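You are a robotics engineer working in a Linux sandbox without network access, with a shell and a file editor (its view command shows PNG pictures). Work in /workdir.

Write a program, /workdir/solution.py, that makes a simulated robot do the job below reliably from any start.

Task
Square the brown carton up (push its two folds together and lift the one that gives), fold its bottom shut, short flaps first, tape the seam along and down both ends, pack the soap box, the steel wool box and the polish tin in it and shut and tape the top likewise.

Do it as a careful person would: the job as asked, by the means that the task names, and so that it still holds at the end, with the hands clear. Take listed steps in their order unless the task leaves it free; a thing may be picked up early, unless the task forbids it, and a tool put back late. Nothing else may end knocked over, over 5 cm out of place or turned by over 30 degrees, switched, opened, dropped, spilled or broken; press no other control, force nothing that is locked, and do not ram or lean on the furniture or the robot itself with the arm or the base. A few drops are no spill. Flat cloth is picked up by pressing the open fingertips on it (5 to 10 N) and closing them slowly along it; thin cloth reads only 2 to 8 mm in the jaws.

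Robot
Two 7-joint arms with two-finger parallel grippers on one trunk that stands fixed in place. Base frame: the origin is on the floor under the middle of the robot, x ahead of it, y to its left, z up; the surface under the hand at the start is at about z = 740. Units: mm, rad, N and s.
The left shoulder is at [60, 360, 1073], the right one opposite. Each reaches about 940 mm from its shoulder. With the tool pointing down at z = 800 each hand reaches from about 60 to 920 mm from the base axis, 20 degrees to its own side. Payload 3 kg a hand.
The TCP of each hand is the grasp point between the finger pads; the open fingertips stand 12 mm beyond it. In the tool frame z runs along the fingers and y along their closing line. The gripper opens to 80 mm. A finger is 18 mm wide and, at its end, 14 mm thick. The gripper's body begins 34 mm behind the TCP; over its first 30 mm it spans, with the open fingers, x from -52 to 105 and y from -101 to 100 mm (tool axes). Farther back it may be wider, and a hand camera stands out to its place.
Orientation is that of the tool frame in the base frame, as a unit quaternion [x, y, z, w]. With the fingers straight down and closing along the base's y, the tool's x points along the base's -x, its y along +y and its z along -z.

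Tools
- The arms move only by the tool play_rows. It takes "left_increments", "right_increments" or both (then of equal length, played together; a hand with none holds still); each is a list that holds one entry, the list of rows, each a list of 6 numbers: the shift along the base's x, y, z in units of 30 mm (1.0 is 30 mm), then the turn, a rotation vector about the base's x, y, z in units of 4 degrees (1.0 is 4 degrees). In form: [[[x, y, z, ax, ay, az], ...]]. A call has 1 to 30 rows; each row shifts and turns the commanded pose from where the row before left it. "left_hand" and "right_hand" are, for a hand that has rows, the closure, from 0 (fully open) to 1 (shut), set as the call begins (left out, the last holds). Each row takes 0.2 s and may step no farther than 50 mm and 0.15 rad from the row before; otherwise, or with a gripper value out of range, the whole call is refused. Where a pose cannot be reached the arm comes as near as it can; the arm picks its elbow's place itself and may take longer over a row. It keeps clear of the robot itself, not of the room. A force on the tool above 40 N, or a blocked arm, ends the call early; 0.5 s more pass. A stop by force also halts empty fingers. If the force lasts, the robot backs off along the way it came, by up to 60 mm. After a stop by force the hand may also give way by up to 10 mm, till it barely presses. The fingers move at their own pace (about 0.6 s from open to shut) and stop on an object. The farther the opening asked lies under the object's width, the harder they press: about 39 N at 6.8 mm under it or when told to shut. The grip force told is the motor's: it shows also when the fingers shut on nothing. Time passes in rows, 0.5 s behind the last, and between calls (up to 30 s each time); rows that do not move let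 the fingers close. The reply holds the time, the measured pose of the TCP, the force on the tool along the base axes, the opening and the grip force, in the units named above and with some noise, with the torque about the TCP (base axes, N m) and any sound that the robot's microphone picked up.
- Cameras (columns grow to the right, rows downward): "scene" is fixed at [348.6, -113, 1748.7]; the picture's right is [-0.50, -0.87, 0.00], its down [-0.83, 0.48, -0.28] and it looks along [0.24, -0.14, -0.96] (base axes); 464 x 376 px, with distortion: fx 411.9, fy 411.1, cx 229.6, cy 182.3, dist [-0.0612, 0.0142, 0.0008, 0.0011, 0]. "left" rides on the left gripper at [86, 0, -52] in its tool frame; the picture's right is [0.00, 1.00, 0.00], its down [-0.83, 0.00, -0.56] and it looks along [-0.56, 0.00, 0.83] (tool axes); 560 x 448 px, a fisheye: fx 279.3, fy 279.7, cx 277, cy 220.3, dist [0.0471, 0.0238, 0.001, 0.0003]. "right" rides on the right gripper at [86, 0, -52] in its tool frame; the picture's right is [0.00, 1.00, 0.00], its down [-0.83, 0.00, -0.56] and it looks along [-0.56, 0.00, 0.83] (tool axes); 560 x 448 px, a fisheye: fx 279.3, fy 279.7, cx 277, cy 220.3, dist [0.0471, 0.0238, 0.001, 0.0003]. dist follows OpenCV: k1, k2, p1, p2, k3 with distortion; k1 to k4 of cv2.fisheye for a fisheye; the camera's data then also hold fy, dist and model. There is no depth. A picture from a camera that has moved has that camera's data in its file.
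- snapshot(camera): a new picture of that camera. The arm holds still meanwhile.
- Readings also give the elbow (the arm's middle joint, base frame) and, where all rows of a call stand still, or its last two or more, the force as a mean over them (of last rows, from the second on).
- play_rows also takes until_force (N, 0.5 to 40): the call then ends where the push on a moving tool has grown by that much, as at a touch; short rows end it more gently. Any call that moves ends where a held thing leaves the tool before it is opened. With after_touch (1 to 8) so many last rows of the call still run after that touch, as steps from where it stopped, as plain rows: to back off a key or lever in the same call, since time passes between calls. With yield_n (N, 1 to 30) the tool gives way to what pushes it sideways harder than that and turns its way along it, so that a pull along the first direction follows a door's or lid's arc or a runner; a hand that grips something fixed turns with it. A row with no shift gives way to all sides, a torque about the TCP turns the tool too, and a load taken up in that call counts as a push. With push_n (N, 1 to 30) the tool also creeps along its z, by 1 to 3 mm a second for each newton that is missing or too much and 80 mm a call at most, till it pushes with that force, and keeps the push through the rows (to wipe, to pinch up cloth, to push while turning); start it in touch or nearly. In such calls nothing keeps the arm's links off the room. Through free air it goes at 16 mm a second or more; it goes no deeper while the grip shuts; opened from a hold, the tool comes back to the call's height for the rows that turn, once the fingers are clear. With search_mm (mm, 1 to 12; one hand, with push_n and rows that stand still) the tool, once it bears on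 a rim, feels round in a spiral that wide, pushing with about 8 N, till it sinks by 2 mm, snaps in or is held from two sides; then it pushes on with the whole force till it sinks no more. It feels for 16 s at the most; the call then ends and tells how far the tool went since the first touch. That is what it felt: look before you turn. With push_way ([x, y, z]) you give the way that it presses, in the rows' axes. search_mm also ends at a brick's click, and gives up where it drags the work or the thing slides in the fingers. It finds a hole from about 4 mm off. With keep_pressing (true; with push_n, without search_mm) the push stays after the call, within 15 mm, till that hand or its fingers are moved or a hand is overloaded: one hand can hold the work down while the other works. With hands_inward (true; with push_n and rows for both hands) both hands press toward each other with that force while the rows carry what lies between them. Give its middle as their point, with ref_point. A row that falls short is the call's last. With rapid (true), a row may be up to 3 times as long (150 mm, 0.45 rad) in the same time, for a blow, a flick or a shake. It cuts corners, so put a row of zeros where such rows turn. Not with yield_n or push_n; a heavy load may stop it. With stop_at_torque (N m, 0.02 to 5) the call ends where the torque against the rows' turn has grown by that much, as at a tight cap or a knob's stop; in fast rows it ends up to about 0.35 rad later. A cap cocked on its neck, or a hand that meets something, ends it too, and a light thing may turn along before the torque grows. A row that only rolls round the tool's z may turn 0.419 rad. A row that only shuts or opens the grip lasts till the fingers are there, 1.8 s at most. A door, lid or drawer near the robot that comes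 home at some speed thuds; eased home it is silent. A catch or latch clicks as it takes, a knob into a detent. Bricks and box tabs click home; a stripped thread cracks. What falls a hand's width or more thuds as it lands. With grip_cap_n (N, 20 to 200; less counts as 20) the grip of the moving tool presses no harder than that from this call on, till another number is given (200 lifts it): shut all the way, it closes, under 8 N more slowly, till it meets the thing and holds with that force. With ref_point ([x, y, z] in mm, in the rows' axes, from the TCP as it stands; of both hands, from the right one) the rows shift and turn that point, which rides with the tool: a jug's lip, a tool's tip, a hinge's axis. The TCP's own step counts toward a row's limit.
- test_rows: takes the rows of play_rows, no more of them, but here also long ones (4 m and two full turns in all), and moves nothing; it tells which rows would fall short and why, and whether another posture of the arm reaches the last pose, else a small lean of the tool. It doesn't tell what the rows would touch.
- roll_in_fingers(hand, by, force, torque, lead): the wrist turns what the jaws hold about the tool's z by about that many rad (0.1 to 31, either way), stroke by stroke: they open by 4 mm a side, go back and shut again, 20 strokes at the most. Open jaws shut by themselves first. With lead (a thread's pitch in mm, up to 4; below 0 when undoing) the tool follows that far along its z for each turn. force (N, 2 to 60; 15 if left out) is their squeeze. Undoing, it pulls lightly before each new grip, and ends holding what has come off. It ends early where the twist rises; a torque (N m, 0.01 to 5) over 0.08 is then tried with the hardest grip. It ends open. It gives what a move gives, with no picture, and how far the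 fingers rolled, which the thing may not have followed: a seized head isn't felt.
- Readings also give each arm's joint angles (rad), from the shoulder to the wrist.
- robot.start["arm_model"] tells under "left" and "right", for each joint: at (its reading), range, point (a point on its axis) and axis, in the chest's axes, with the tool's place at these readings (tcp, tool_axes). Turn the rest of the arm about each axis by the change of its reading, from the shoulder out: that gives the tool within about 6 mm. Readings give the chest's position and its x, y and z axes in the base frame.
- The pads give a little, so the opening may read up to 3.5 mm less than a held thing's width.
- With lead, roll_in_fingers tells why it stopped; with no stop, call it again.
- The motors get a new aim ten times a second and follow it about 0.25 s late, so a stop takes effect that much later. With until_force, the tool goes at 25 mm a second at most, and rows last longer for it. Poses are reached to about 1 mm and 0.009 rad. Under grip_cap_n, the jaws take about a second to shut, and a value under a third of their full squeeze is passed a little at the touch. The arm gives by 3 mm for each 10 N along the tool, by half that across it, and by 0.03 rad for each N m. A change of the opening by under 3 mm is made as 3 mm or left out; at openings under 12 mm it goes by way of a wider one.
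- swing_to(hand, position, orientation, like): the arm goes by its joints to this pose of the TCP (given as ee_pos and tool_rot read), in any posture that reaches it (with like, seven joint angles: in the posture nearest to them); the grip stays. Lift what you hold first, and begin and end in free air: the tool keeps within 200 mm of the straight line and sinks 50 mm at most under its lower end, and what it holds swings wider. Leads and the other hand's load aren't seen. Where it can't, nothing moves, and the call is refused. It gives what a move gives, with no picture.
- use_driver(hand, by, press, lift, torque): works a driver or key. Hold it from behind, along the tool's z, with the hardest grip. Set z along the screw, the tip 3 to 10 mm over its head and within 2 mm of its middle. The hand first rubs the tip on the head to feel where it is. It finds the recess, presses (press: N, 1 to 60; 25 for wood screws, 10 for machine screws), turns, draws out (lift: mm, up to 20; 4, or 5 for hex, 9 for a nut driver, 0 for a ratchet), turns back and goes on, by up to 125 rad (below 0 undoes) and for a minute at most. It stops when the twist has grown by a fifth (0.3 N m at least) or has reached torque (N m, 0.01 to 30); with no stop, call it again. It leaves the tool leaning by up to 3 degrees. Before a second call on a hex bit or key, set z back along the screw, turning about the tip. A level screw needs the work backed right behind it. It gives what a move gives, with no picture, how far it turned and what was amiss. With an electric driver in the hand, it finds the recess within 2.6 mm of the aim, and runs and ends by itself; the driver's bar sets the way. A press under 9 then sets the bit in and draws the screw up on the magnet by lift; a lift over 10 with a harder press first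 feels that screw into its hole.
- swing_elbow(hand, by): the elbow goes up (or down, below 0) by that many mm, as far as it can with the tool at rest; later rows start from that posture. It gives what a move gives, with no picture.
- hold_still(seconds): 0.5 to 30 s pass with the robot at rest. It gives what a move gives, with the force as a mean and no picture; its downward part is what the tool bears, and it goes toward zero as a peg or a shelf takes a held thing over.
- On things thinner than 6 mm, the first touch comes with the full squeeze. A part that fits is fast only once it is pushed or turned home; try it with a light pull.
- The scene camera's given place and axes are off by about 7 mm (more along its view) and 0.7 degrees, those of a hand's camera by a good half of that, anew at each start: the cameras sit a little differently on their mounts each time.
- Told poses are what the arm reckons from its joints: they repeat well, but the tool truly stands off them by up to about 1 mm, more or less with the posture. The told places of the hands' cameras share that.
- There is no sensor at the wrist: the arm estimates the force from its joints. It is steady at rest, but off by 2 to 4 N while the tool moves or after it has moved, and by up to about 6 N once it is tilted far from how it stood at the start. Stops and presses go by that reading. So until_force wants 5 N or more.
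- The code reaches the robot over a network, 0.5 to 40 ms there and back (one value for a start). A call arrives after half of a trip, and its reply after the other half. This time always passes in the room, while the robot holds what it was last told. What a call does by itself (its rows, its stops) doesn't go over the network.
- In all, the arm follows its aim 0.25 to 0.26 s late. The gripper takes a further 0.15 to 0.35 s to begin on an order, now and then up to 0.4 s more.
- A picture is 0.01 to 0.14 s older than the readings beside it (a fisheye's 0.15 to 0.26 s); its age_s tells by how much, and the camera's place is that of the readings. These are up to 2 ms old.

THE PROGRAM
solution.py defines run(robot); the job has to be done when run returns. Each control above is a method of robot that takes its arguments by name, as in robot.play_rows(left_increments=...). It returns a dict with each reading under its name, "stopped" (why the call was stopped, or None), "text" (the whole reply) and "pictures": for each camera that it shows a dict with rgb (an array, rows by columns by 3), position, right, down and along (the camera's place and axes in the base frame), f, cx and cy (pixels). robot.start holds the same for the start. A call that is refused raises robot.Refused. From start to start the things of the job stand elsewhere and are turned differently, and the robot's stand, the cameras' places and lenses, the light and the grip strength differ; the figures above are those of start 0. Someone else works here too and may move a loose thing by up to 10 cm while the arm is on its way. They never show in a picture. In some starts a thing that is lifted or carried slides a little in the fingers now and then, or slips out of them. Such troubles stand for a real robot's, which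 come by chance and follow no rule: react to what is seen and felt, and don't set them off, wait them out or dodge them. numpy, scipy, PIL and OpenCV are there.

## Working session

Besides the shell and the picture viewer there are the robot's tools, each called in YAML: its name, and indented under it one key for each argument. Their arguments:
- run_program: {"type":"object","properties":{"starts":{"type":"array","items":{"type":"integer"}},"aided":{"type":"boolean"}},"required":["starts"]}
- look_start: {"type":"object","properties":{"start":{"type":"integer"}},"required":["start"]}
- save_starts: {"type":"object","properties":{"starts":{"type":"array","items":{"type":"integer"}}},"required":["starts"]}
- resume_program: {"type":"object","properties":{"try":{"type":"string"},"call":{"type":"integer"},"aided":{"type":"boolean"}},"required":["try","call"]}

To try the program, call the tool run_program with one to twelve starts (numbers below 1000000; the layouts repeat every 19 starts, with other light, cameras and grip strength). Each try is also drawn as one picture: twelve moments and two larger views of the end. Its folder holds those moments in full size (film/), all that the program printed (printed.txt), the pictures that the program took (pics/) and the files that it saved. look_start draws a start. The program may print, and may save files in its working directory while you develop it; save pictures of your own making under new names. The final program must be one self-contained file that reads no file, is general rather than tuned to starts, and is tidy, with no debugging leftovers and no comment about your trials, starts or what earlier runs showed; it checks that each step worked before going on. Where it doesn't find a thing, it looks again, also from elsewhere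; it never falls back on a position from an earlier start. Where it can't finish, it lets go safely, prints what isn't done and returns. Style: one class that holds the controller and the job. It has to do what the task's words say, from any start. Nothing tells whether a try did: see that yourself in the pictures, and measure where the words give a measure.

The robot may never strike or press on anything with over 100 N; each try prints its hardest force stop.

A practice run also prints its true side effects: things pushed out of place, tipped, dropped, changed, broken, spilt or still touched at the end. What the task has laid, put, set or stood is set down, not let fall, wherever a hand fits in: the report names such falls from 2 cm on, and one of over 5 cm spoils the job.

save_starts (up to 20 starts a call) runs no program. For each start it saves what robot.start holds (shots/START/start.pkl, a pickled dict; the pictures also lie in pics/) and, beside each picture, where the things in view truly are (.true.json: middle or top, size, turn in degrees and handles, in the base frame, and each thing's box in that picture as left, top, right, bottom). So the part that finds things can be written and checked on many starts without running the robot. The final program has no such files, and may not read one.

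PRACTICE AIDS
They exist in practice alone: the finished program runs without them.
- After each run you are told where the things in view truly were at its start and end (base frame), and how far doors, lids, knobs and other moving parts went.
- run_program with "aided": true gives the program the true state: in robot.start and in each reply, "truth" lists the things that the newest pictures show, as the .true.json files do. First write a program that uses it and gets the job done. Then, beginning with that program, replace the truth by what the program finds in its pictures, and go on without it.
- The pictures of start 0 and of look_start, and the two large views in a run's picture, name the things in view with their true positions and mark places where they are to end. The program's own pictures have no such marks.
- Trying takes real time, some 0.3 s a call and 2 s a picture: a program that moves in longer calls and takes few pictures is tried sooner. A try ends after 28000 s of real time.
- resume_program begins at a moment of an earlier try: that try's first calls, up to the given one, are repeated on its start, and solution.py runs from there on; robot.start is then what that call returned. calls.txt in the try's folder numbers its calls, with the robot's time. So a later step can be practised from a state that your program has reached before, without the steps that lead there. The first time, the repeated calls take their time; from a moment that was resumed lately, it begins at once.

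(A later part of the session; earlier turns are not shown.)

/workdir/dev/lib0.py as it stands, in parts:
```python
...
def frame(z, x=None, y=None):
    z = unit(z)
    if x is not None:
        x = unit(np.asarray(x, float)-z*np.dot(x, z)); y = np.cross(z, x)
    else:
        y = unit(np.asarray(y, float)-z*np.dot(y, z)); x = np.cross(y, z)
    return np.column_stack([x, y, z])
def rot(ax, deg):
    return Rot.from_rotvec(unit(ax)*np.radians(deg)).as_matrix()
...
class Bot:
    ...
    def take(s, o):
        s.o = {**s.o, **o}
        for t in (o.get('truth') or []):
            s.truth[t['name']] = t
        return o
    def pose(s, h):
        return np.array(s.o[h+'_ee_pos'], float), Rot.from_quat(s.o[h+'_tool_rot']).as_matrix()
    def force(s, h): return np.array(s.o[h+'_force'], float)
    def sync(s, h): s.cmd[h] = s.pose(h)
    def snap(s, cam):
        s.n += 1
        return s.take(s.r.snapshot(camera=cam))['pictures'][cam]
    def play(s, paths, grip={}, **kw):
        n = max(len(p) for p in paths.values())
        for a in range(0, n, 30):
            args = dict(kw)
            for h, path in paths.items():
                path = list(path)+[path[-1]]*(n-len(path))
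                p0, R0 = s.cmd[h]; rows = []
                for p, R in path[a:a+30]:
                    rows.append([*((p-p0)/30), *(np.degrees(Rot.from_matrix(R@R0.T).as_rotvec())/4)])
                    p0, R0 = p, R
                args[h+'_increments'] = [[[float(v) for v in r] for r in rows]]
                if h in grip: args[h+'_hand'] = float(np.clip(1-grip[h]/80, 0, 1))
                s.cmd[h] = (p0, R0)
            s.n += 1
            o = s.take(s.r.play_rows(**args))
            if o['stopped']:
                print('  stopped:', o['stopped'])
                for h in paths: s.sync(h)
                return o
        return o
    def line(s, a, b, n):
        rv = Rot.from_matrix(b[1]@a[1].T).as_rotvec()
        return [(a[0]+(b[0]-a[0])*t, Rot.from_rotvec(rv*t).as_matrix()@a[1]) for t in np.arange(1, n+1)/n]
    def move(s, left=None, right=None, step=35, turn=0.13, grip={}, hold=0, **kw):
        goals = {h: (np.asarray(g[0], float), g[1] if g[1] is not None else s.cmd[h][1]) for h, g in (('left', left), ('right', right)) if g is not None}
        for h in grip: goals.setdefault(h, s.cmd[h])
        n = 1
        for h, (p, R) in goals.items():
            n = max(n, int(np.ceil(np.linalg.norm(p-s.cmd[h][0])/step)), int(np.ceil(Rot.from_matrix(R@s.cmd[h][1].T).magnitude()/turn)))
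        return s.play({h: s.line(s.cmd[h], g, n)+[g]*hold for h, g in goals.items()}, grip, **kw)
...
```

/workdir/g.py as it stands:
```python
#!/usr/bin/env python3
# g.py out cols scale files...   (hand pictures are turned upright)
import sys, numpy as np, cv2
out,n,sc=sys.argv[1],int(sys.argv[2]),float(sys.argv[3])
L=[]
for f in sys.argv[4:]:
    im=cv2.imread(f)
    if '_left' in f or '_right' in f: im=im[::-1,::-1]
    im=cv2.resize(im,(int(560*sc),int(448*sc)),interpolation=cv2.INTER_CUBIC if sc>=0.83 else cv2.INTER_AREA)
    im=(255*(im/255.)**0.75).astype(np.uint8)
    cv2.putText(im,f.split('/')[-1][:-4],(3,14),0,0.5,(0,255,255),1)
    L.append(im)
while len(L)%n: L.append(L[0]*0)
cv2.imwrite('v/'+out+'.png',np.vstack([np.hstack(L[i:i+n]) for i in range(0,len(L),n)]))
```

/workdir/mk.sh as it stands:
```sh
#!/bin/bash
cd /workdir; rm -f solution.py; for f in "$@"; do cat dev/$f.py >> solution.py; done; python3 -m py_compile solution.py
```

View /workdir/v/a.png

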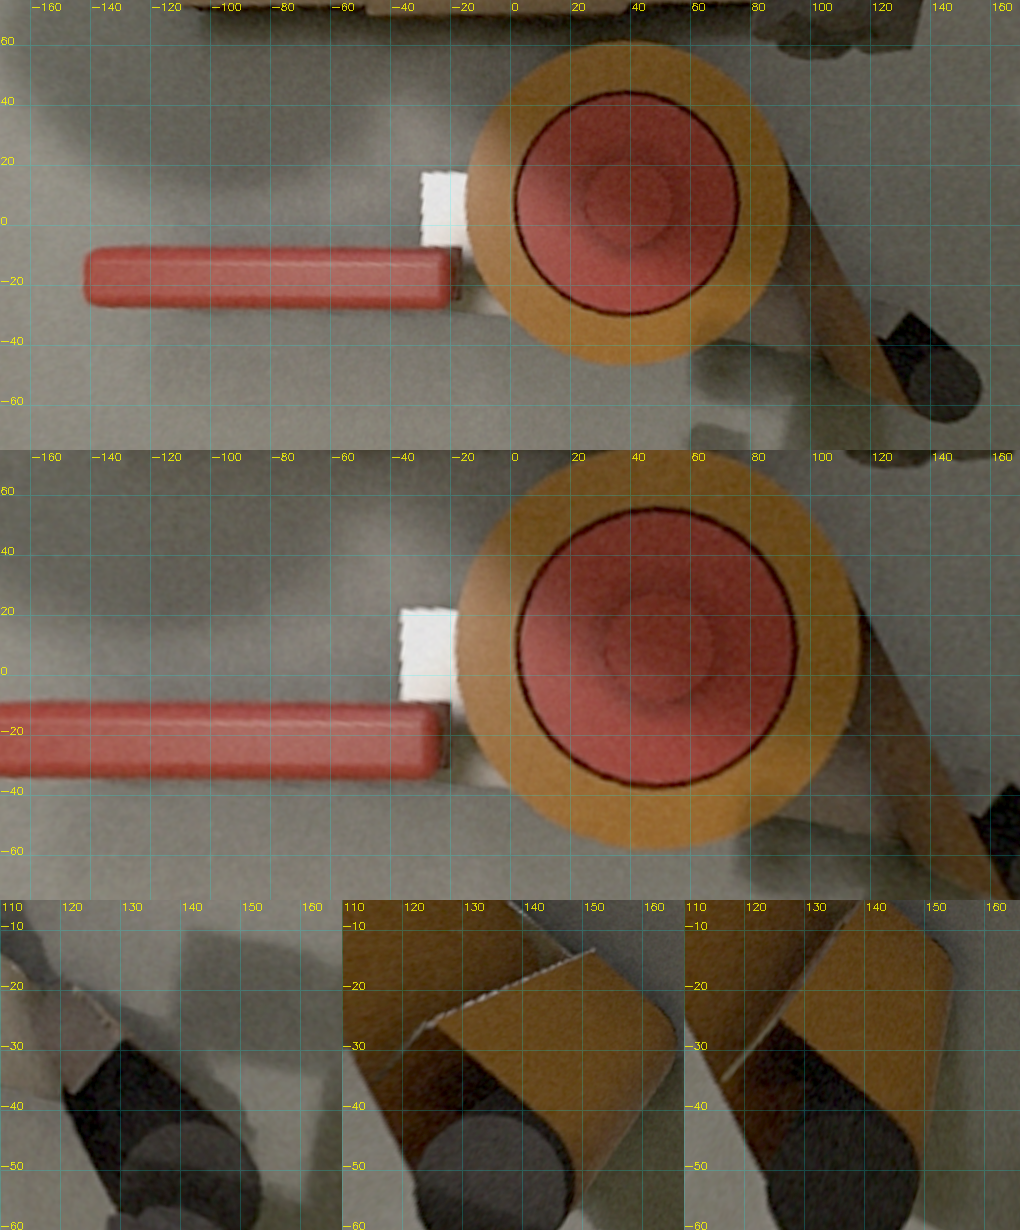

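View /workdir/v/b.png

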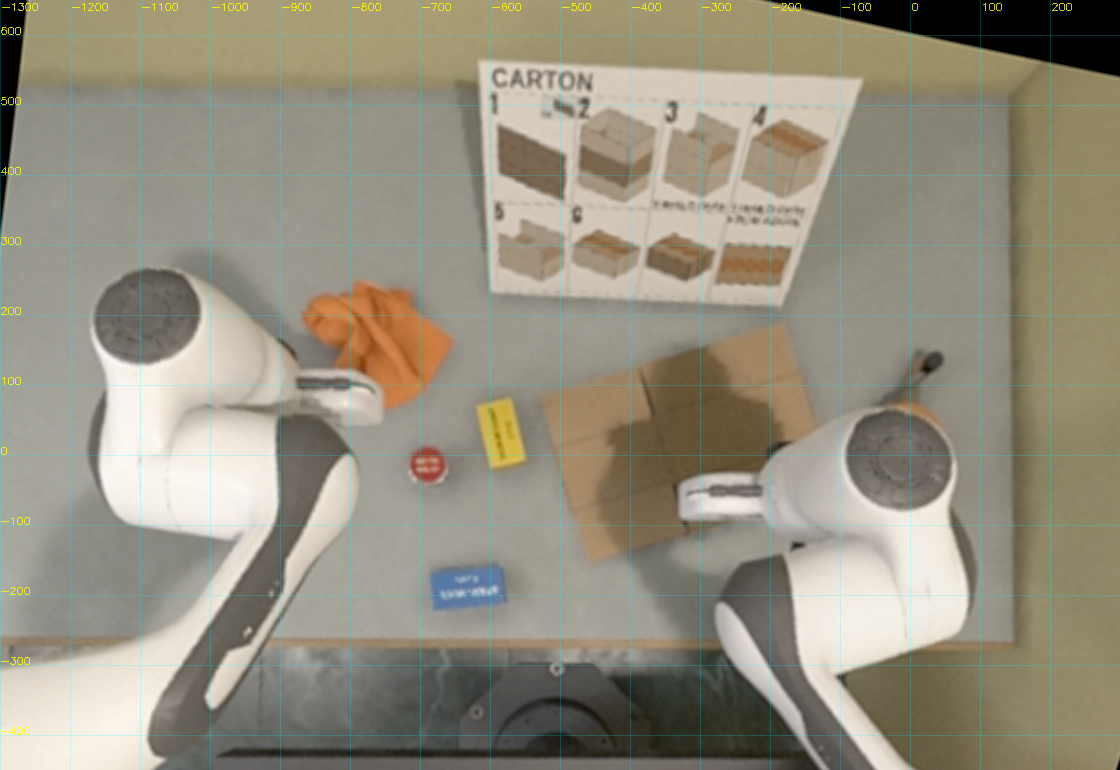

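```bash
cd /workdir; python3 - <<'E'
import re
s=open('dev/lib0.py').read()
s=s.replace("""            if o['stopped']:
                print('  stopped:', o['stopped'])
""","""            s.notes(o)
            if o['stopped']:
""")
s=s.replace("""    def line(s,""","""    def notes(s, o):
        for l in o['text'].split('\\n'):
            if not l.startswith(('left_', 'right_', 'chest', 't:', 'left joints', 'right joints', 'stops so')): s.log('   note@%d:' % s.n, l)
    def log(s, *a):
        with open('log.txt', 'a') as f: print(*a, file=f)
    def state(s, tag=''):
        T = {t['name']: t for t in s.o.get('truth') or []}
        c = T.get('brown carton')
        o = '%s @%d ' % (tag, s.n)
        for h in ('left', 'right'): o += '%s e%s F%s w%.1f ' % (h[0], s.pose(h)[0]-s.cmd[h][0], s.force(h), s.o[h+'_width'])
        if c: o += '| C%s y%s t%s ' % ([int(v) for v in c['centre']], c.get('yaw'), c.get('tilt'))
        o += ' '.join(''.join(w[0] for w in n.split()[2:])+'%d' % T[n]['now'] for n in sorted(T, key=lambda n: n.split()[::-1]) if 'now' in T[n])
        s.log(o)
    def line(s,""")
open('dev/lib0.py','w').write(s)
E
cat > dev/e1.py <<'E'
def run(robot):
    b = Bot(robot)
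    c = b.truth['brown carton']; C = np.array(c['centre']); C[2]=740
    a = rot(Z, c['yaw'])@X
    def tool(inw, tilt):
        t=np.radians(tilt); return frame(inw*np.sin(t)-Z*np.cos(t), x=-inw)
    RL, RR = tool(a,12), tool(-a,8)
    tip = np.array([-9,0,12.])
    L = lambda p: (p-RL@tip, RL); R = lambda p: (p-RR@tip, RR)
    b.move(left=L(C-120*a+80*Z), right=R(C+272*a+80*Z), grip={'left':45,'right':45}, hold=1); b.state('above')
    b.snap('left'); b.snap('right'); b.snap('scene')
    b.move(left=L(C-120*a+10*Z), right=R(C+272*a+10*Z), hold=2); b.state('low')
    b.move(left=L(C-120*a-10*Z), step=2, until_force=5); b.state('touch'); b.log(b.pose('left')[0]+RL@tip)
    b.move(right=R(C+272*a-10*Z), step=2, until_force=5); b.state('touch'); b.log(b.pose('right')[0]+RR@tip)
    zl=(b.pose('left')[0]+RL@tip)[2]-740+1.5; zr=(b.pose('right')[0]+RR@tip)[2]-740+1.5
    b.move(left=L(C-120*a+zl*Z), right=R(C+272*a+zr*Z), hold=2); b.state('low')
    b.move(left=L(C-110*a+zl*Z), step=3, hold=2); b.state('in')
    b.move(right=R(C+245*a+zr*Z), step=2, until_force=8); b.state('push')
    p=b.pose('right')[0]+RR@tip; b.log((p-C)@a, p[2])
    b.snap('right'); b.snap('scene')
    th0=2
    for th1 in (10,20,40,60,80,90):
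        path=[R(p+150*(a*(np.cos(t)-1)+Z*(np.sin(t)-0.035))-a*1.5) for t in np.radians(np.linspace(th0,th1,6)[1:])]
        b.play({'right':path+[path[-1]]*2}); th0=th1; b.state('arc%d'%th1)
    b.snap('scene'); b.state()
    b.move(right=(b.cmd['right'][0]+a*30+Z*30,RR),step=5,hold=2); b.state('rel')
    b.snap('scene'); b.snap('right'); b.state()
E
./mk.sh lib0 e1
```

```text
(no output)
```

run_program:
  starts: [9]
  aided: true

```text
start 9: the program ran to its end; ended at 28 s after 22 calls; force stops 1, the hardest at 47 N; side effects: none; picture: runs/004_start9/film.png
truly, at the start (base frame, mm): brown carton middle [593.0, -142.0, 742.0], turned -113.0 degrees; soap box middle [680.0, 79.0, 757.0], turned -169.0 degrees; brown carton inside top [552.0, -124.0, 818.0], turned -113.0 degrees; steel wool box middle [537.0, 79.0, 760.0], turned 134.0 degrees; polish tin middle [403.0, -63.0, 756.0], turned -105.0 degrees; brown carton back bottom flap middle [452.0, -245.0, 751.0], turned to 0.0 degrees (shut 90.0, open 0.0); brown carton back wall middle [534.0, -280.0, 751.0], turned to 178.0 degrees (shut 90.0, open 0.0); orange cloth middle [763.0, 230.0, 766.0], its own corners [[837.0, 193.0, 743.0], [753.0, 278.0, 743.0], [665.0, 285.0, 743.0], [762.0, 106.0, 743.0]], 28% lying open; brown carton back top flap middle [616.0, -315.0, 751.0], turned to 0.0 degrees (shut 90.0, open 0.0); brown carton front bottom flap middle [512.0, -107.0, 742.0], turned to 0.0 degrees (shut 90.0, open 0.0); brown carton left bottom flap middle [529.0, -76.0, 748.0], turned to 0.0 degrees (shut 90.0, open 0.0); red tape gun middle [574.0, -536.0, 769.0], turned 10.0 degrees; brown carton left wall middle [607.0, -110.0, 748.0], turned to 2.0 degrees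 (shut 90.0, open 0.0); brown carton front top flap middle [675.0, -177.0, 742.0], turned to 0.0 degrees (shut 90.0, open 0.0); brown carton left top flap middle [685.0, -143.0, 748.0], turned to 0.0 degrees (shut 90.0, open 0.0)
truly, at the end (base frame, mm): brown carton middle [601.0, -122.0, 742.0], turned -114.0 degrees; soap box middle [680.0, 79.0, 757.0], turned -169.0 degrees; brown carton inside top [560.0, -104.0, 819.0], turned -114.0 degrees; steel wool box middle [537.0, 79.0, 760.0], turned 134.0 degrees; polish tin middle [403.0, -63.0, 756.0], turned -105.0 degrees; brown carton left wall middle [615.0, -90.0, 748.0], turned to 2.0 degrees (shut 90.0, open 0.0); brown carton left top flap middle [693.0, -124.0, 748.0], turned to 0.2 degrees (shut 90.0, open 0.0); brown carton left bottom flap middle [537.0, -56.0, 748.0], turned to 0.2 degrees (shut 90.0, open 0.0); brown carton front top flap middle [683.0, -157.0, 742.0], turned to -0.0 degrees (shut 90.0, open 0.0); brown carton front bottom flap middle [520.0, -86.0, 742.0], turned to -0.0 degrees (shut 90.0, open 0.0); brown carton back wall middle [541.0, -259.0, 751.0], turned to 178.0 degrees (shut 90.0, open 0.0); brown carton back top flap middle [623.0, -295.0, 751.0], turned to 0.4 degrees (shut 90.0, open 0.0); brown carton back bottom flap middle [460.0, -224.0, 751.0], turned to 0.4 degrees (shut 90.0, open 0.0); brown carton right bottom flap middle [450.0, -258.0, 744.0], turned to -0.0 degrees (shut 90.0, open 0.0); orange cloth middle [763.0, 230.0, 766.0], its own corners [[837.0, 193.0, 743.0], [753.0, 278.0, 743.0], [665.0, 285.0, 743.0], [762.0, 106.0, 743.0]], 28% lying open; carton leaflet middle [881.0, -204.0, 873.0], turned -91.0 degrees
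truly, parts that move: brown carton back bottom flap turns from 90 (shut) to 0 (open) degrees: 0 at the start, 0 to 0.5 on the way, 0.4 at the end; brown carton back wall turns from 90 (shut) to 0 (open) degrees: 178 at the start, 177.9 to 178 on the way, 178 at the end; brown carton back top flap turns from 90 (shut) to 0 (open) degrees: 0 at the start, 0 to 0.5 on the way, 0.4 at the end; brown carton front bottom flap turns from 90 (shut) to 0 (open) degrees: 0 at the start, -0.2 to 0 on the way, -0 at the end; brown carton left bottom flap turns from 90 (shut) to 0 (open) degrees: 0 at the start, 0 to 0.2 on the way, 0.2 at the end; brown carton left wall turns from 90 (shut) to 0 (open) degrees: 2 at the start, 2 to 2.1 on the way, 2 at the end; brown carton front top flap turns from 90 (shut) to 0 (open) degrees: 0 at the start, -0.2 to 0 on the way, -0 at the end; brown carton left top flap turns from 90 (shut) to 0 (open) degrees: 0 at the start, 0 to 0.2 on the way, 0.2 at the end
```

```bash
cd /workdir; R=$(ls -d runs/* | tail -1); cat $R/log.txt; ./g.py a 3 0.8 $(ls $R/pics/*.png | tail -n +4)
```

```text
above @1 l e[-0.6 -0.5 -0.5] F[-0.5 -0.3  0.1] w45.0 r e[-1.1 -0.6  0.1] F[-0.7 -1.3  2.5] w45.0 | C[593, -142, 742] y-113.0 t0 bbf0 fbf0 lbf0 btf0 ftf0 ltf0 bw178 lw2
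low @5 l e[-0.7 -0.7 -0.3] F[ 0.4 -0.3  0. ] w45.0 r e[-1.9  0.2  0.4] F[-2.3 -1.7 -0.9] w45.0 | C[593, -142, 742] y-113.0 t0 bbf0 fbf0 lbf0 rbf0 btf0 ftf0 ltf0 rtf0 bw178 lw2 rw2
   note@6: stopped in row 6 (left hand): the force on the tool changed by as much as was asked; the commanded pose now lies on the row's line, as far along as the tool got
touch @6 l e[0. 0. 0.] F[-0.6  0.1  0.4] w45.0 r e[-2.   0.3  0.5] F[-2.1 -2.3 -1.1] w45.0 | C[593, -142, 742] y-113.0 t0 bbf0 fbf0 lbf0 rbf0 btf0 ftf0 ltf0 rtf0 bw178 lw2 rw2
[639.7 -32.3 744.1]
   note@7: stopped in row 6 (right hand): the force on the tool changed by as much as was asked; the commanded pose now lies on the row's line, as far along as the tool got
touch @7 l e[ 0.1 -0.1  0. ] F[-1.   0.5  0.1] w45.0 r e[0. 0. 0.] F[-1.  -1.8  1.2] w45.0 | C[593, -142, 742] y-113.0 t0 bbf0 fbf0 lbf0 rbf0 btf0 ftf0 ltf0 rtf0 bw178 lw2 rw2
[ 485. -392.  743.]
low @8 l e[ 0.1  0.1 -0.5] F[-0.6 -0.1 -0.7] w45.0 r e[-0.2 -0.4 -0.2] F[-2.2 -1.2  0.3] w45.0 | C[593, -142, 742] y-113.0 t0 bbf0 fbf0 lbf0 rbf0 btf0 ftf0 ltf0 rtf0 bw178 lw2 rw2
in @9 l e[ 0.  -0.2  0. ] F[-0.8  1.5  0.4] w45.0 r e[-0.2 -0.5 -0.2] F[-2.2 -2.   0.9] w45.0 | C[593, -142, 742] y-113.0 t0 bbf0 fbf0 lbf0 rbf0 btf0 ftf0 ltf0 rtf0 bw178 lw2 rw2
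   note@10: stopped in row 12 (right hand): the force on the tool changed by as much as was asked; the commanded pose now lies on the row's line, as far along as the tool got
push @10 l e[2.3 3.8 0.1] F[-0.1  1.4 -0.1] w45.0 r e[0. 0. 0.] F[-1.6 -1.8  0.6] w45.0 | C[594, -137, 742] y-113.0 t0 bbf0 fbf0 lbf0 rbf0 btf0 ftf0 ltf0 rtf0 bw178 lw2 rw2
254.27726524014986 743.9693410837417
arc10 @13 l e[ 3.   5.3 -0.5] F[ 1.   3.8 -0.5] w45.0 r e[ 0.  -1.5  0.5] F[-1.2 -5.   1. ] w45.0 | C[595, -135, 748] y-113.0 t3 bbf0 fbf0 lbf0 rbf0 btf0 ftf0 ltf0 rtf0 bw178 lw2 rw2
arc20 @14 l e[ 4.   7.3 -0.2] F[ 2.1  7.8 -0.1] w45.0 r e[-1.4 -3.2  0.7] F[-2.8 -6.3  1.3] w45.0 | C[596, -133, 756] y-113.0 t7 bbf0 fbf0 lbf0 rbf0 btf0 ftf0 ltf0 rtf0 bw178 lw2 rw2
arc40 @15 l e[ 8.8 16.5 -0.8] F[ 8.7 23.3 -2.4] w45.0 r e[-2.5 -9.1  2.5] F[-13.9 -26.    6.9] w45.0 | C[602, -121, 770] y-113.0 t15 bbf0 fbf0 lbf0 rbf0 btf0 ftf0 ltf0 rtf0 bw177 lw2 rw2
   note@16: stopped in row 4 (right hand): the force on the tool passed its limit at 47 N (the readings are from after the stop); the commanded pose is now the measured one
arc60 @16 l e[10.8 20.1 -1. ] F[-0.7 -0.4  0. ] w45.0 r e[0. 0. 0.] F[0.8 0.2 1.3] w45.0 | C[601, -122, 751] y-114.0 t2 bbf0 fbf0 lbf0 rbf0 btf0 ftf0 ltf0 rtf0 bw178 lw2 rw2
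arc80 @17 l e[11.9 21.5 -0.8] F[-1.3 -0.1  0.8] w45.0 r e[-0.5 -0.7  1.3] F[ 0.4 -2.9  0.2] w45.0 | C[601, -122, 742] y-114.0 t0 bbf0 fbf0 lbf0 rbf0 btf0 ftf0 ltf0 rtf0 bw178 lw2 rw2
arc90 @18 l e[11.9 21.5 -0.8] F[-1.4 -0.3  0.9] w45.0 r e[-0.3 -0.7  1. ] F[-0.7 -1.   1. ] w45.0 | C[601, -122, 742] y-114.0 t0 bbf0 fbf0 lbf0 rbf0 btf0 ftf0 ltf0 rtf0 bw178 lw2 rw2
 @19 l e[11.9 21.5 -0.8] F[-1.4 -0.3  0.9] w45.0 r e[-0.3 -0.7  1. ] F[-0.7 -1.   1. ] w45.0 | C[601, -122, 742] y-114.0 t0 bbf0 fbf0 lbf0 rbf0 btf0 ftf0 ltf0 rtf0 bw178 lw2 rw2
rel @20 l e[11.9 21.6 -0.8] F[-1.4 -0.2  1. ] w45.0 r e[ 0.2 -0.9  0.7] F[-0.6 -0.7 -0.2] w45.0 | C[601, -122, 742] y-114.0 t0 bbf0 fbf0 lbf0 rbf0 btf0 ftf0 ltf0 rtf0 bw178 lw2 rw2
 @22 l e[11.9 21.6 -0.8] F[-1.4 -0.2  1. ] w45.0 r e[ 0.2 -0.9  0.7] F[-0.6 -0.7 -0.2] w45.0 | C[601, -122, 742] y-114.0 t0 bbf0 fbf0 lbf0 rbf0 btf0 ftf0 ltf0 bw178 lw2
```

View /workdir/v/a.png

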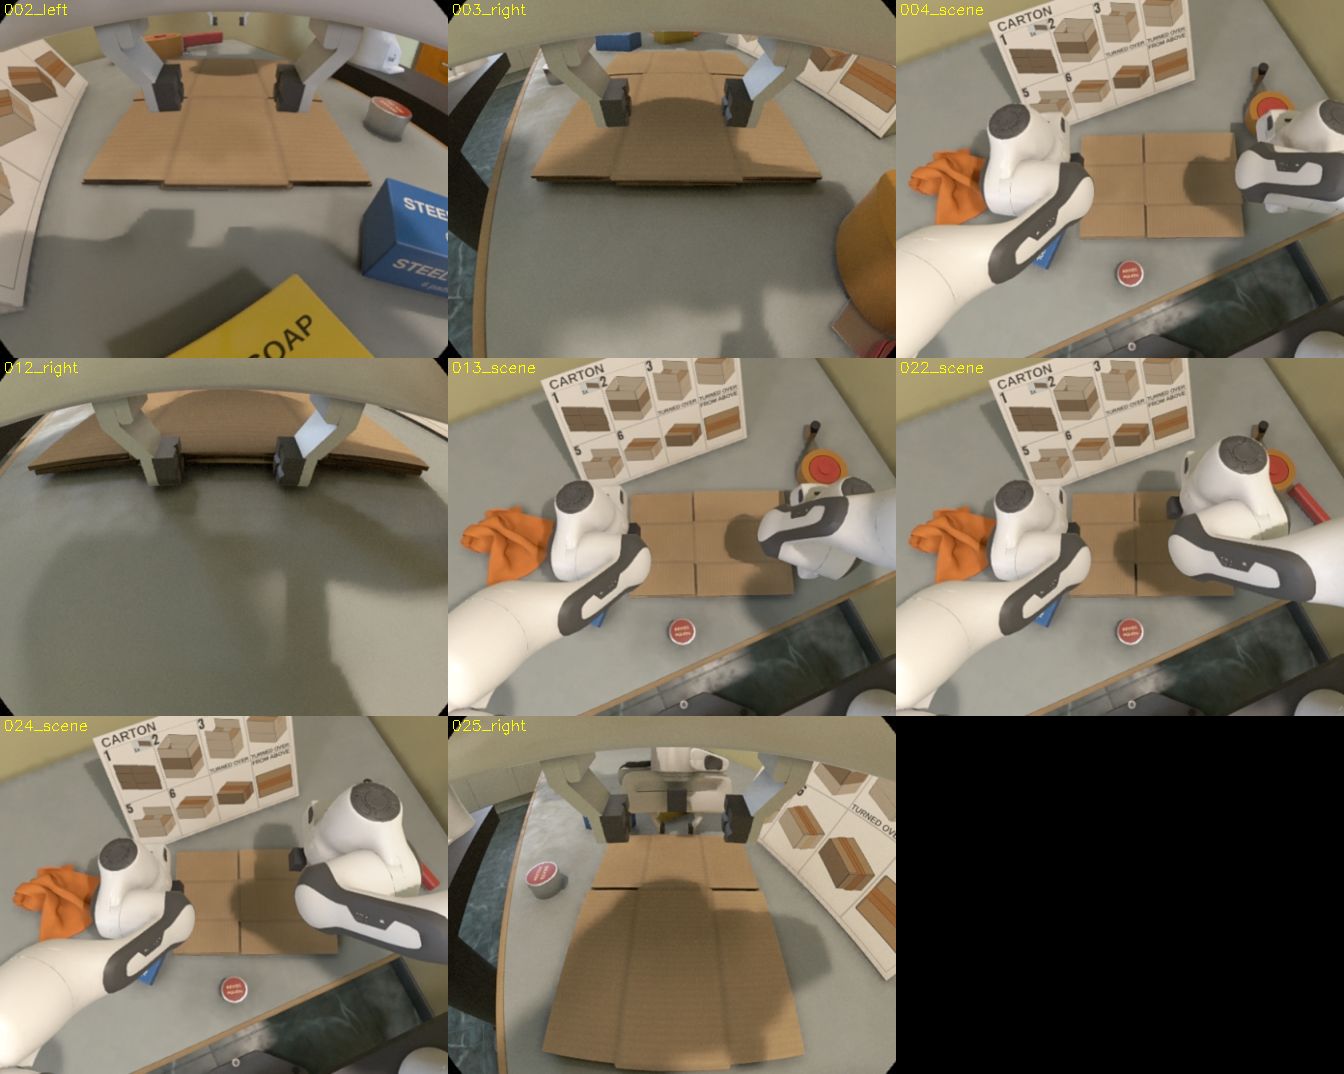

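```bash
cd /workdir; cat > dev/e1.py <<'E'
def run(robot):
    b = Bot(robot)
    def tool(inw, tilt):
        t=np.radians(tilt); return frame(inw*np.sin(t)-Z*np.cos(t), x=-inw)
    tip = np.array([-9,0,12.])
    for zl,zr,tl,tr in [(1.5,9.5,15,15),(1.5,3,15,-5),(1,8,15,15),(1.5,2,0,0)]:
        c = b.truth['brown carton']; C = np.array(c['centre']); C[2]=740
        a = rot(Z, c['yaw'])@X
        RL, RR = tool(a,tl), tool(-a,tr)
        L = lambda s,z: (C+s*a+z*Z-RL@tip, RL); R = lambda s,z: (C+s*a+z*Z-RR@tip, RR)
        def st(t):
            o=t
            for h in ('left','right'):
                p,M=b.pose(h); p=p+M@tip-C; f=b.force(h); o+=' %s tip %.1f %.1f F %.1f %.1f'%(h[0],p@a,p[2],f@a,f[2])
            b.log(o,b.truth['brown carton left wall']['now'],b.truth['brown carton']['tilt'],b.truth['brown carton']['centre'][2],'@',b.n)
        b.log('----',zl,zr,tl,tr)
        b.move(left=L(-118,30), right=R(270,30), grip={'left':45,'right':45}, hold=1)
        b.move(left=L(-118,-2), right=R(270,-2), step=5, hold=2); st('table')
        b.move(left=L(-118,zl), right=R(270,zr), step=5, hold=2); st('up')
        for d in (0,3,6):
            b.move(left=L(-110+d,zl), right=R(260-d,zr), step=2, hold=2); st('push%d'%d)
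        ok=False
        for th in (3,5,8,12):
            t=np.radians(th)
            b.move(left=L(-110+d,zl), right=R(110+150*np.cos(t)-d,zr+150*(np.sin(t)-.035)), step=2, hold=2); st('arc%d'%th)
        if b.truth['brown carton left wall']['now']>5:
            for th,d in ((20,4),(30,3),(45,3),(60,2),(75,2),(90,2),(100,2)):
                t=np.radians(th)
                b.move(left=L(-110+d,zl), right=R(110+150*np.cos(t)-d,zr+150*(np.sin(t)-.035)), step=5, hold=2); st('arc%d'%th)
            b.snap('scene'); b.snap('right')
            ok=True
        b.move(left=b.cmd['left'], right=(b.cmd['right'][0]+a*25,RR), step=3, hold=2); st('rel')
        b.move(left=L(-125,40), right=(b.cmd['right'][0]+Z*40,RR), step=10, hold=2); st('rel')
        if ok: 
            b.snap('scene'); b.state()
            break
        b.sync('left'); b.sync('right')
E
./mk.sh lib0 e1
```

```text
(no output)
```

run_program:
  starts: [9]
  aided: true

```text
start 9: the program ran to its end; ended at 40 s after 22 calls; force stops 0; side effects: none; picture: runs/005_start9/film.png
truly, at the start (base frame, mm): brown carton middle [593.0, -142.0, 742.0], turned -113.0 degrees; soap box middle [680.0, 79.0, 757.0], turned -169.0 degrees; brown carton inside top [552.0, -124.0, 818.0], turned -113.0 degrees; steel wool box middle [537.0, 79.0, 760.0], turned 134.0 degrees; polish tin middle [403.0, -63.0, 756.0], turned -105.0 degrees; brown carton back bottom flap middle [452.0, -245.0, 751.0], turned to 0.0 degrees (shut 90.0, open 0.0); brown carton back wall middle [534.0, -280.0, 751.0], turned to 178.0 degrees (shut 90.0, open 0.0); orange cloth middle [763.0, 230.0, 766.0], its own corners [[837.0, 193.0, 743.0], [753.0, 278.0, 743.0], [665.0, 285.0, 743.0], [762.0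, 106.0, 743.0]], 28% lying open; brown carton back top flap middle [616.0, -315.0, 751.0], turned to 0.0 degrees (shut 90.0, open 0.0); brown carton front bottom flap middle [512.0, -107.0, 742.0], turned to 0.0 degrees (shut 90.0, open 0.0); brown carton left bottom flap middle [529.0, -76.0, 748.0], turned to 0.0 degrees (shut 90.0, open 0.0); red tape gun middle [574.0, -536.0, 769.0], turned 10.0 degrees; brown carton left wall middle [607.0, -110.0, 748.0], turned to 2.0 degrees (shut 90.0, open 0.0); brown carton front top flap middle [675.0, -177.0, 742.0], turned to 0.0 degrees (shut 90.0, open 0.0); brown carton left top flap middle [685.0, -143.0, 748.0], turned to 0.0 degrees (shut 90.0, open 0.0)
truly, at the end (base frame, mm): brown carton middle [578.0, -166.0, 742.0], turned -113.0 degrees; soap box middle [682.0, 82.0, 757.0], turned -169.0 degrees; brown carton inside top [537.0, -148.0, 818.0], turned -113.0 degrees; steel wool box middle [537.0, 79.0, 760.0], turned 134.0 degrees; polish tin middle [403.0, -63.0, 756.0], turned -105.0 degrees; brown carton back wall middle [552.0, -228.0, 879.0], turned to 116.7 degrees (shut 90.0, open 0.0); brown carton left wall middle [609.0, -94.0, 812.0], turned to 63.3 degrees (shut 90.0, open 0.0); brown carton back top flap middle [633.0, -263.0, 879.0], turned to 0.0 degrees (shut 90.0, open 0.0); brown carton back bottom flap middle [470.0, -193.0, 879.0], turned to 0.0 degrees (shut 90.0, open 0.0); brown carton left top flap middle [687.0, -128.0, 812.0], turned to 0.0 degrees (shut 90.0, open 0.0); brown carton left bottom flap middle [531.0, -61.0, 812.0], turned to 0.0 degrees (shut 90.0, open 0.0); brown carton right wall middle [521.0, -299.0, 810.0], turned to 63.3 degrees (shut 90.0, open 0.0);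 brown carton right top flap middle [599.0, -333.0, 810.0], turned to -0.0 degrees (shut 90.0, open 0.0); brown carton right bottom flap middle [443.0, -266.0, 810.0], turned to -0.0 degrees (shut 90.0, open 0.0); brown carton front top flap middle [660.0, -201.0, 742.0], turned to 0.0 degrees (shut 90.0, open 0.0); brown carton front bottom flap middle [497.0, -131.0, 742.0], turned to 0.0 degrees (shut 90.0, open 0.0)
truly, parts that move: brown carton back bottom flap turns from 90 (shut) to 0 (open) degrees: 0 at the start, 0 to 0 on the way, 0 at the end; brown carton back wall turns from 90 (shut) to 0 (open) degrees: 178 at the start, 59.8 to 178 on the way, 116.7 at the end; brown carton back top flap turns from 90 (shut) to 0 (open) degrees: 0 at the start, 0 to 0 on the way, 0 at the end; brown carton front bottom flap turns from 90 (shut) to 0 (open) degrees: 0 at the start, 0 to 0 on the way, 0 at the end; brown carton left bottom flap turns from 90 (shut) to 0 (open) degrees: 0 at the start, 0 to 0 on the way, 0 at the end; brown carton left wall turns from 90 (shut) to 0 (open) degrees: 2 at the start, 2 to 120.2 on the way, 63.3 at the end; brown carton front top flap turns from 90 (shut) to 0 (open) degrees: 0 at the start, 0 to 0.1 on the way, 0 at the end; brown carton left top flap turns from 90 (shut) to 0 (open) degrees: 0 at the start, 0 to 0 on the way, 0 at the end
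```

```bash
cd /workdir; R=$(ls -d runs/* | tail -1); cat $R/log.txt
```

```text
---- 1.5 9.5 15 15
table l tip -117.4 4.8 F -0.3 13.4 r tip 269.7 5.0 F -1.3 20.2 2.0 0 742.0 @ 2
up l tip -117.4 4.8 F -0.4 7.8 r tip 270.7 9.4 F 0.9 -0.2 2.0 0 742.0 @ 3
push0 l tip -112.8 4.8 F -6.7 6.6 r tip 260.5 9.9 F 2.2 -0.3 2.0 0 742.0 @ 4
push3 l tip -109.9 4.8 F -6.9 7.2 r tip 258.4 9.3 F 5.9 1.4 2.0 0 742.0 @ 5
push6 l tip -109.8 4.7 F -12.7 7.8 r tip 258.4 9.3 F 12.2 1.8 2.0 0 742.0 @ 6
arc3 l tip -109.8 4.7 F -12.9 7.9 r tip 258.4 12.2 F 12.9 0.5 2.0 0 743.0 @ 7
arc5 l tip -109.8 4.7 F -12.7 7.8 r tip 258.0 17.7 F 12.3 1.0 2.0 1 744.0 @ 8
arc8 l tip -109.8 4.7 F -13.0 7.9 r tip 257.5 25.5 F 11.9 0.2 6.6 0 743.0 @ 9
arc12 l tip -109.8 4.7 F -12.8 8.0 r tip 255.4 35.8 F 10.6 -0.3 12.2 0 742.0 @ 10
arc20 l tip -109.8 4.7 F -9.3 7.7 r tip 249.8 55.8 F 10.1 0.4 20.4 0 742.0 @ 11
arc30 l tip -109.8 4.8 F -6.0 7.4 r tip 239.4 78.7 F 7.8 0.3 30.2 0 742.0 @ 12
arc45 l tip -109.8 4.8 F -6.0 7.5 r tip 215.2 110.8 F 5.4 1.9 45.8 0 742.0 @ 13
arc60 l tip -109.8 4.8 F -6.0 7.4 r tip 184.3 134.8 F 5.4 0.6 61.1 0 743.0 @ 14
arc75 l tip -114.5 7.0 F -12.6 8.1 r tip 149.8 149.9 F 12.6 2.3 76.5 0 742.0 @ 15
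arc90 l tip -112.4 5.1 F -10.0 6.1 r tip 108.8 153.7 F 5.6 1.5 112.1 1 750.0 @ 16
arc100 l tip -119.6 9.0 F -22.6 7.3 r tip 91.7 149.9 F 28.8 1.2 120.2 1 756.0 @ 17
rel l tip -112.7 4.9 F -10.0 5.4 r tip 107.6 151.7 F 4.9 1.0 115.0 0 751.0 @ 20
rel l tip -124.1 40.5 F 0.3 -0.8 r tip 107.0 191.5 F 1.3 -0.3 63.3 0 742.0 @ 21
 @22 l e[ 0.2 -1.1  0.5] F[-0.5 -0.1 -0.8] w45.0 r e[ 1.4 -0.6 -0.4] F[-0.5 -1.2 -0.3] w45.0 | C[578, -166, 742] y-113.0 t0 bbf0 fbf0 lbf0 rbf0 btf0 ftf0 ltf0 rtf0 bw116 lw63 rw63
```

```bash
cd /workdir; cat > dev/e1.py <<'E'
def run(robot):
    b = Bot(robot)
    def tool(inw, tilt):
        t=np.radians(tilt); return frame(inw*np.sin(t)-Z*np.cos(t), x=-inw)
    tip = np.array([-9,0,12.])
    first=True
    for goal,wait in [(138,0),(138,20),(150,0),(160,0),(170,0)]:
        c = b.truth['brown carton']; C = np.array(c['centre']); C[2]=740
        a = rot(Z, c['yaw'])@X
        RL, RR = tool(a,12), tool(-a,0)
        L = lambda s,z: (C+s*a+z*Z-RL@tip, RL); R = lambda s,z: (C+s*a+z*Z-RR@tip, RR)
        def st(t):
            o=t
            for h in ('right',):
                p,M=b.pose(h); p=p+M@tip-C; f=b.force(h); o+=' %s tip %.1f %.1f F %.1f %.1f'%(h[0],p@a,p[2],f@a,f[2])
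            c=b.truth['brown carton']
            b.log(o,b.truth['brown carton left wall']['now'],c['tilt'],'%.0f'%((np.array(c['centre'])-C)@a),'@',b.n)
        th=b.truth['brown carton left wall']['now']
        if th>88: break
        top=lambda th,d: R(110-28+150*np.cos(np.radians(th)),7+150*np.sin(np.radians(th))+d)
        def arc(t0,t1,d=-4):
            P=[top(t,d) for t in np.linspace(t0,t1,int(abs(t1-t0)/4)+2)[1:]]
            b.play({'right':P+[P[-1]]*2,'left':[b.cmd['left']]}); st('arc%d'%t1)
        b.log('----',goal,wait)
        b.move(right=top(th,20)); 
        if first: b.move(left=L(-111,5.5))
        b.move(left=b.cmd['left'],right=top(th,-3),step=5,hold=2); st('press')
        if first:
            arc(th,75); th=75
            b.move(left=L(-125,10),right=b.cmd['right']); 
            arc(75,85); th=85
            b.move(left=L(-180,100),right=b.cmd['right']); b.move(left=L(-330,200),right=b.cmd['right']); st('left away')
        first=False
        arc(th,90); arc(90,115); arc(115,goal)
        if wait: 
            b.take(robot.hold_still(seconds=wait)); b.n+=1; st('waited'); b.sync('right')
        arc(goal,90)
        b.move(right=top(90,15),step=2,hold=2); st('free')
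        b.take(robot.hold_still(seconds=10)); b.n+=1; st('free 10 s')
    b.snap('scene'); b.snap('left'); b.state()
E
./mk.sh lib0 e1
```

```text
(no output)
```

resume_program:
  try: "005_start9"
  call: 22
  aided: true

```text
start 9: the program ran to its end; ended at 212 s after 49 calls; force stops 0; side effects: none; picture: runs/006_start9/film.png
truly, at the start (base frame, mm): brown carton middle [593.0, -142.0, 742.0], turned -113.0 degrees; soap box middle [680.0, 79.0, 757.0], turned -169.0 degrees; brown carton inside top [552.0, -124.0, 818.0], turned -113.0 degrees; steel wool box middle [537.0, 79.0, 760.0], turned 134.0 degrees; polish tin middle [403.0, -63.0, 756.0], turned -105.0 degrees; brown carton back bottom flap middle [452.0, -245.0, 751.0], turned to 0.0 degrees (shut 90.0, open 0.0); brown carton back wall middle [534.0, -280.0, 751.0], turned to 178.0 degrees (shut 90.0, open 0.0); orange cloth middle [763.0, 230.0, 766.0], its own corners [[837.0, 193.0, 743.0], [753.0, 278.0, 743.0], [665.0, 285.0, 743.0], [762.0, 106.0, 743.0]], 28% lying open; brown carton back top flap middle [616.0, -315.0, 751.0], turned to 0.0 degrees (shut 90.0, open 0.0); brown carton front bottom flap middle [512.0, -107.0, 742.0], turned to 0.0 degrees (shut 90.0, open 0.0); brown carton left bottom flap middle [529.0, -76.0, 748.0], turned to 0.0 degrees (shut 90.0, open 0.0); red tape gun middle [574.0, -536.0, 769.0], turned 10.0 degrees; brown carton left wall middle [607.0, -110.0, 748.0], turned to 2.0 degrees (shut 90.0, open 0.0); brown carton front top flap middle [675.0, -177.0, 742.0], turned to 0.0 degrees (shut 90.0, open 0.0); brown carton left top flap middle [685.0, -143.0, 748.0], turned to 0.0 degrees (shut 90.0, open 0.0)
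truly, at the end (base frame, mm): brown carton middle [613.0, -58.0, 742.0], turned -107.0 degrees; soap box middle [683.0, 83.0, 757.0], turned -169.0 degrees; brown carton inside top [570.0, -45.0, 818.0], turned -107.0 degrees; steel wool box middle [541.0, 110.0, 760.0], turned 158.0 degrees; polish tin middle [403.0, -63.0, 756.0], turned -105.0 degrees; brown carton back wall middle [575.0, -184.0, 816.0], turned to 151.9 degrees (shut 90.0, open 0.0); brown carton back bottom flap middle [490.0, -159.0, 816.0], turned to 0.0 degrees (shut 90.0, open 0.0); brown carton back top flap middle [660.0, -210.0, 816.0], turned to 0.0 degrees (shut 90.0, open 0.0); brown carton right bottom flap middle [480.0, -202.0, 777.0], turned to -0.0 degrees (shut 90.0, open 0.0); brown carton right top flap middle [643.0, -252.0, 777.0], turned to -0.0 degrees (shut 90.0, open 0.0); brown carton left wall middle [626.0, -15.0, 781.0], turned to 28.1 degrees (shut 90.0, open 0.0); orange cloth middle [763.0, 230.0, 766.0], its own corners [[837.0, 193.0, 743.0], [753.0, 278.0, 743.0], [665.0, 285.0, 743.0], [762.0, 106.0, 743.0]], 28% lying open; brown carton left bottom flap middle [545.0, 10.0, 781.0], turned to 0.0 degrees (shut 90.0, open 0.0); brown carton left top flap middle [707.0, -40.0, 781.0], turned to 0.0 degrees (shut 90.0, open 0.0); brown carton front bottom flap middle [528.0, -32.0, 742.0], turned to 0.1 degrees (shut 90.0, open 0.0); brown carton front top flap middle [698.0, -84.0, 742.0], turned to 0.1 degrees (shut 90.0, open 0.0)
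truly, parts that move: brown carton back bottom flap turns from 90 (shut) to 0 (open) degrees: 0 at the start, 0 to 0 on the way, 0 at the end; brown carton back wall turns from 90 (shut) to 0 (open) degrees: 178 at the start, 59.8 to 178 on the way, 151.9 at the end; brown carton back top flap turns from 90 (shut) to 0 (open) degrees: 0 at the start, 0 to 0 on the way, 0 at the end; brown carton front bottom flap turns from 90 (shut) to 0 (open) degrees: 0 at the start, 0 to 0.1 on the way, 0.1 at the end; brown carton left bottom flap turns from 90 (shut) to 0 (open) degrees: 0 at the start, 0 to 0 on the way, 0 at the end; brown carton left wall turns from 90 (shut) to 0 (open) degrees: 2 at the start, 2 to 120.2 on the way, 28.1 at the end; brown carton front top flap turns from 90 (shut) to 0 (open) degrees: 0 at the start, 0 to 0.1 on the way, 0.1 at the end; brown carton left top flap turns from 90 (shut) to 0 (open) degrees: 0 at the start, 0 to 0 on the way, 0 at the end
```

```bash
cd /workdir; R=$(ls -d runs/* | tail -1); cat $R/log.txt
```

```text
---- 138 0
press r tip 149.9 138.9 F 1.9 4.9 61.2 0 0 @ 3
arc75 r tip 120.3 147.9 F 0.9 2.1 62.7 0 1 @ 4
arc85 r tip 95.4 152.1 F 1.7 1.7 62.7 0 1 @ 6
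left away r tip 95.3 152.1 F 1.3 2.0 62.7 0 1 @ 8
arc90 r tip 81.6 152.5 F 1.9 0.9 62.7 0 1 @ 9
arc115 r tip 18.6 138.5 F 0.3 2.3 60.5 0 -12 @ 10
arc138 r tip -29.5 103.2 F 2.3 4.0 39.2 0 -96 @ 11
arc90 r tip 81.6 153.4 F 1.4 -0.4 39.2 0 -96 @ 12
free r tip 81.8 172.1 F 3.5 0.8 39.2 0 -96 @ 13
free 10 s r tip 81.8 172.0 F 3.5 0.8 39.2 0 -96 @ 14
---- 138 20
press r tip 198.6 98.5 F 2.6 2.8 37.2 0 -3 @ 16
arc90 r tip 82.3 152.8 F 3.3 2.5 38.9 0 -3 @ 17
arc115 r tip 19.1 139.0 F 1.9 1.4 38.9 0 -3 @ 18
arc138 r tip -29.4 103.2 F 3.3 2.1 38.9 0 -3 @ 19
waited r tip -29.4 103.3 F 3.6 2.0 38.9 0 -3 @ 20
arc90 r tip 82.1 153.5 F 1.2 0.2 38.9 0 -3 @ 21
free r tip 82.5 172.0 F 1.7 0.0 38.9 0 -3 @ 22
free 10 s r tip 82.5 172.0 F 1.5 0.1 38.9 0 -3 @ 23
---- 150 0
press r tip 198.9 98.8 F 1.2 2.1 37.3 0 -2 @ 25
arc90 r tip 82.3 153.1 F 1.7 2.8 38.9 0 -2 @ 26
arc115 r tip 19.1 138.9 F 3.0 3.6 38.9 0 -2 @ 27
arc150 r tip -47.7 78.2 F 1.3 1.0 38.9 0 -2 @ 28
arc90 r tip 82.7 153.4 F 0.2 -0.5 38.9 0 -2 @ 29
free r tip 82.4 172.1 F 0.9 0.9 38.9 0 -2 @ 30
free 10 s r tip 82.4 172.0 F 0.9 0.8 38.9 0 -2 @ 31
---- 160 0
press r tip 199.1 98.6 F 2.0 0.3 37.2 0 -3 @ 33
arc90 r tip 82.8 152.8 F 1.9 0.9 38.9 0 -3 @ 34
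arc115 r tip 18.9 139.5 F 3.2 1.5 38.9 0 -3 @ 35
arc160 r tip -58.6 54.2 F 1.3 2.4 31.5 0 -4 @ 36
arc90 r tip 82.2 153.1 F 2.3 1.2 38.6 0 -3 @ 37
free r tip 82.3 172.1 F 2.2 -0.3 38.6 0 -3 @ 38
free 10 s r tip 82.3 172.0 F 2.1 -0.2 38.6 0 -3 @ 39
---- 170 0
press r tip 200.0 97.7 F 2.7 1.8 36.8 0 -3 @ 41
arc90 r tip 82.9 152.5 F 1.8 2.5 38.4 0 -3 @ 42
arc115 r tip 20.4 138.8 F 2.7 3.5 38.4 0 -3 @ 43
arc170 r tip -64.9 29.2 F 3.7 2.1 16.2 0 -10 @ 44
arc90 r tip 83.2 152.9 F 1.0 1.3 28.1 0 -9 @ 45
free r tip 83.2 172.1 F 2.0 1.1 28.1 0 -9 @ 46
free 10 s r tip 83.2 172.1 F 1.9 1.3 28.1 0 -9 @ 47
 @49 l e[0.3 0.7 0.2] F[-0.6 -0.4  0.3] w45.0 r e[-0.3 -1.2  0.1] F[-1.4 -1.6  1.3] w45.0 | C[613, -58, 742] y-107.0 t0 bbf0 fbf0 lbf0 rbf0 btf0 ftf0 ltf0 rtf0 bw151 lw28
```

```bash
cd /workdir; cat > dev/e1.py <<'E'
def run(robot):
    b = Bot(robot)
    def tool(inw, tilt):
        t=np.radians(tilt); return frame(inw*np.sin(t)-Z*np.cos(t), x=-inw)
    tip = np.array([-9,0,12.]); tipr=np.array([0,-20,12.])
    for goal,wait in [(135,0),(135,15),(150,0),(165,0)]:
        c = b.truth['brown carton']; C = np.array(c['centre']); C[2]=740
        a = rot(Z, c['yaw'])@X
        g=np.radians(20)
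        RL, RR = tool(a,15), frame(-a*np.sin(g)-Z*np.cos(g), y=-a)
        L = lambda s,z: (C+s*a+z*Z-RL@tip, RL); R = lambda s,z: (C+s*a+z*Z-RR@tipr, RR)
        def st(t):
            o=t
            for h in ('left','right',):
                p,M=b.pose(h); p=p+M@(tip if h=='left' else tipr)-C; f=b.force(h); o+=' %s %.1f %.1f F %.1f %.1f'%(h[0],p@a,p[2],f@a,f[2])
            c=b.truth['brown carton']
            b.log(o,'|',b.truth['brown carton left wall']['now'],c['tilt'],'%.0f'%((np.array(c['centre'])-C)@a),'@',b.n)
        th=b.truth['brown carton left wall']['now']
        if th>88: break
        def top(th,d,dz=0):
            t=np.radians(th); h=150*np.sin(t)+3.5-13.7
            return R(110+h/np.tan(t)+3.5/np.sin(t)+d, 3.5+h+dz)
        def arc(t0,t1,d,dz):
            P=[top(t,d,dz) for t in np.linspace(t0,t1,int(abs(t1-t0)/4)+2)[1:]]
            b.play({'right':P+[P[-1]]*2,'left':[b.cmd['left']]}); st('arc%d'%t1)
        b.log('----',goal,wait)
        b.move(right=top(th,10,30),grip={'right':40},left=L(-130,100))
        b.move(left=L(-125,6),right=top(th,4,3)); st('ready')
        arc(th,90,0,3); arc(90,115,0,1)
        th=b.truth['brown carton left wall']['now']
        if th<100: arc(115,122,0,1)
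        th=b.truth['brown carton left wall']['now']
        if th<100: break
        s0=(b.cmd['right'][0]+RR@tipr-C)@a
        Zt=lambda t: 150*np.sin(np.radians(t))+7-13.7
        b.move(left=b.cmd['left'],right=R(s0,Zt(125)),step=3,hold=2); st('down')
        b.move(left=L(-200,50),right=b.cmd['right']); b.move(left=L(-300,60),right=b.cmd['right']); st('left away')
        b.move(right=R(s0-10,Zt(goal)),step=5,hold=2); st('goal')
        if wait: 
            b.take(robot.hold_still(seconds=wait)); b.n+=1; st('waited'); b.sync('right')
        b.move(right=R(s0,Zt(115)),step=5,hold=2); st('back')
        b.move(right=R(s0+40,Zt(90)+2),step=5,hold=2); st('back')
        b.move(right=R(s0+150,Zt(90)+2),step=8,hold=2); st('free')
        b.move(right=R(s0+150,Zt(90)+30),step=8,hold=8); st('free')
    b.snap('scene'); b.state()
E
./mk.sh lib0 e1
```

```text
(no output)
```

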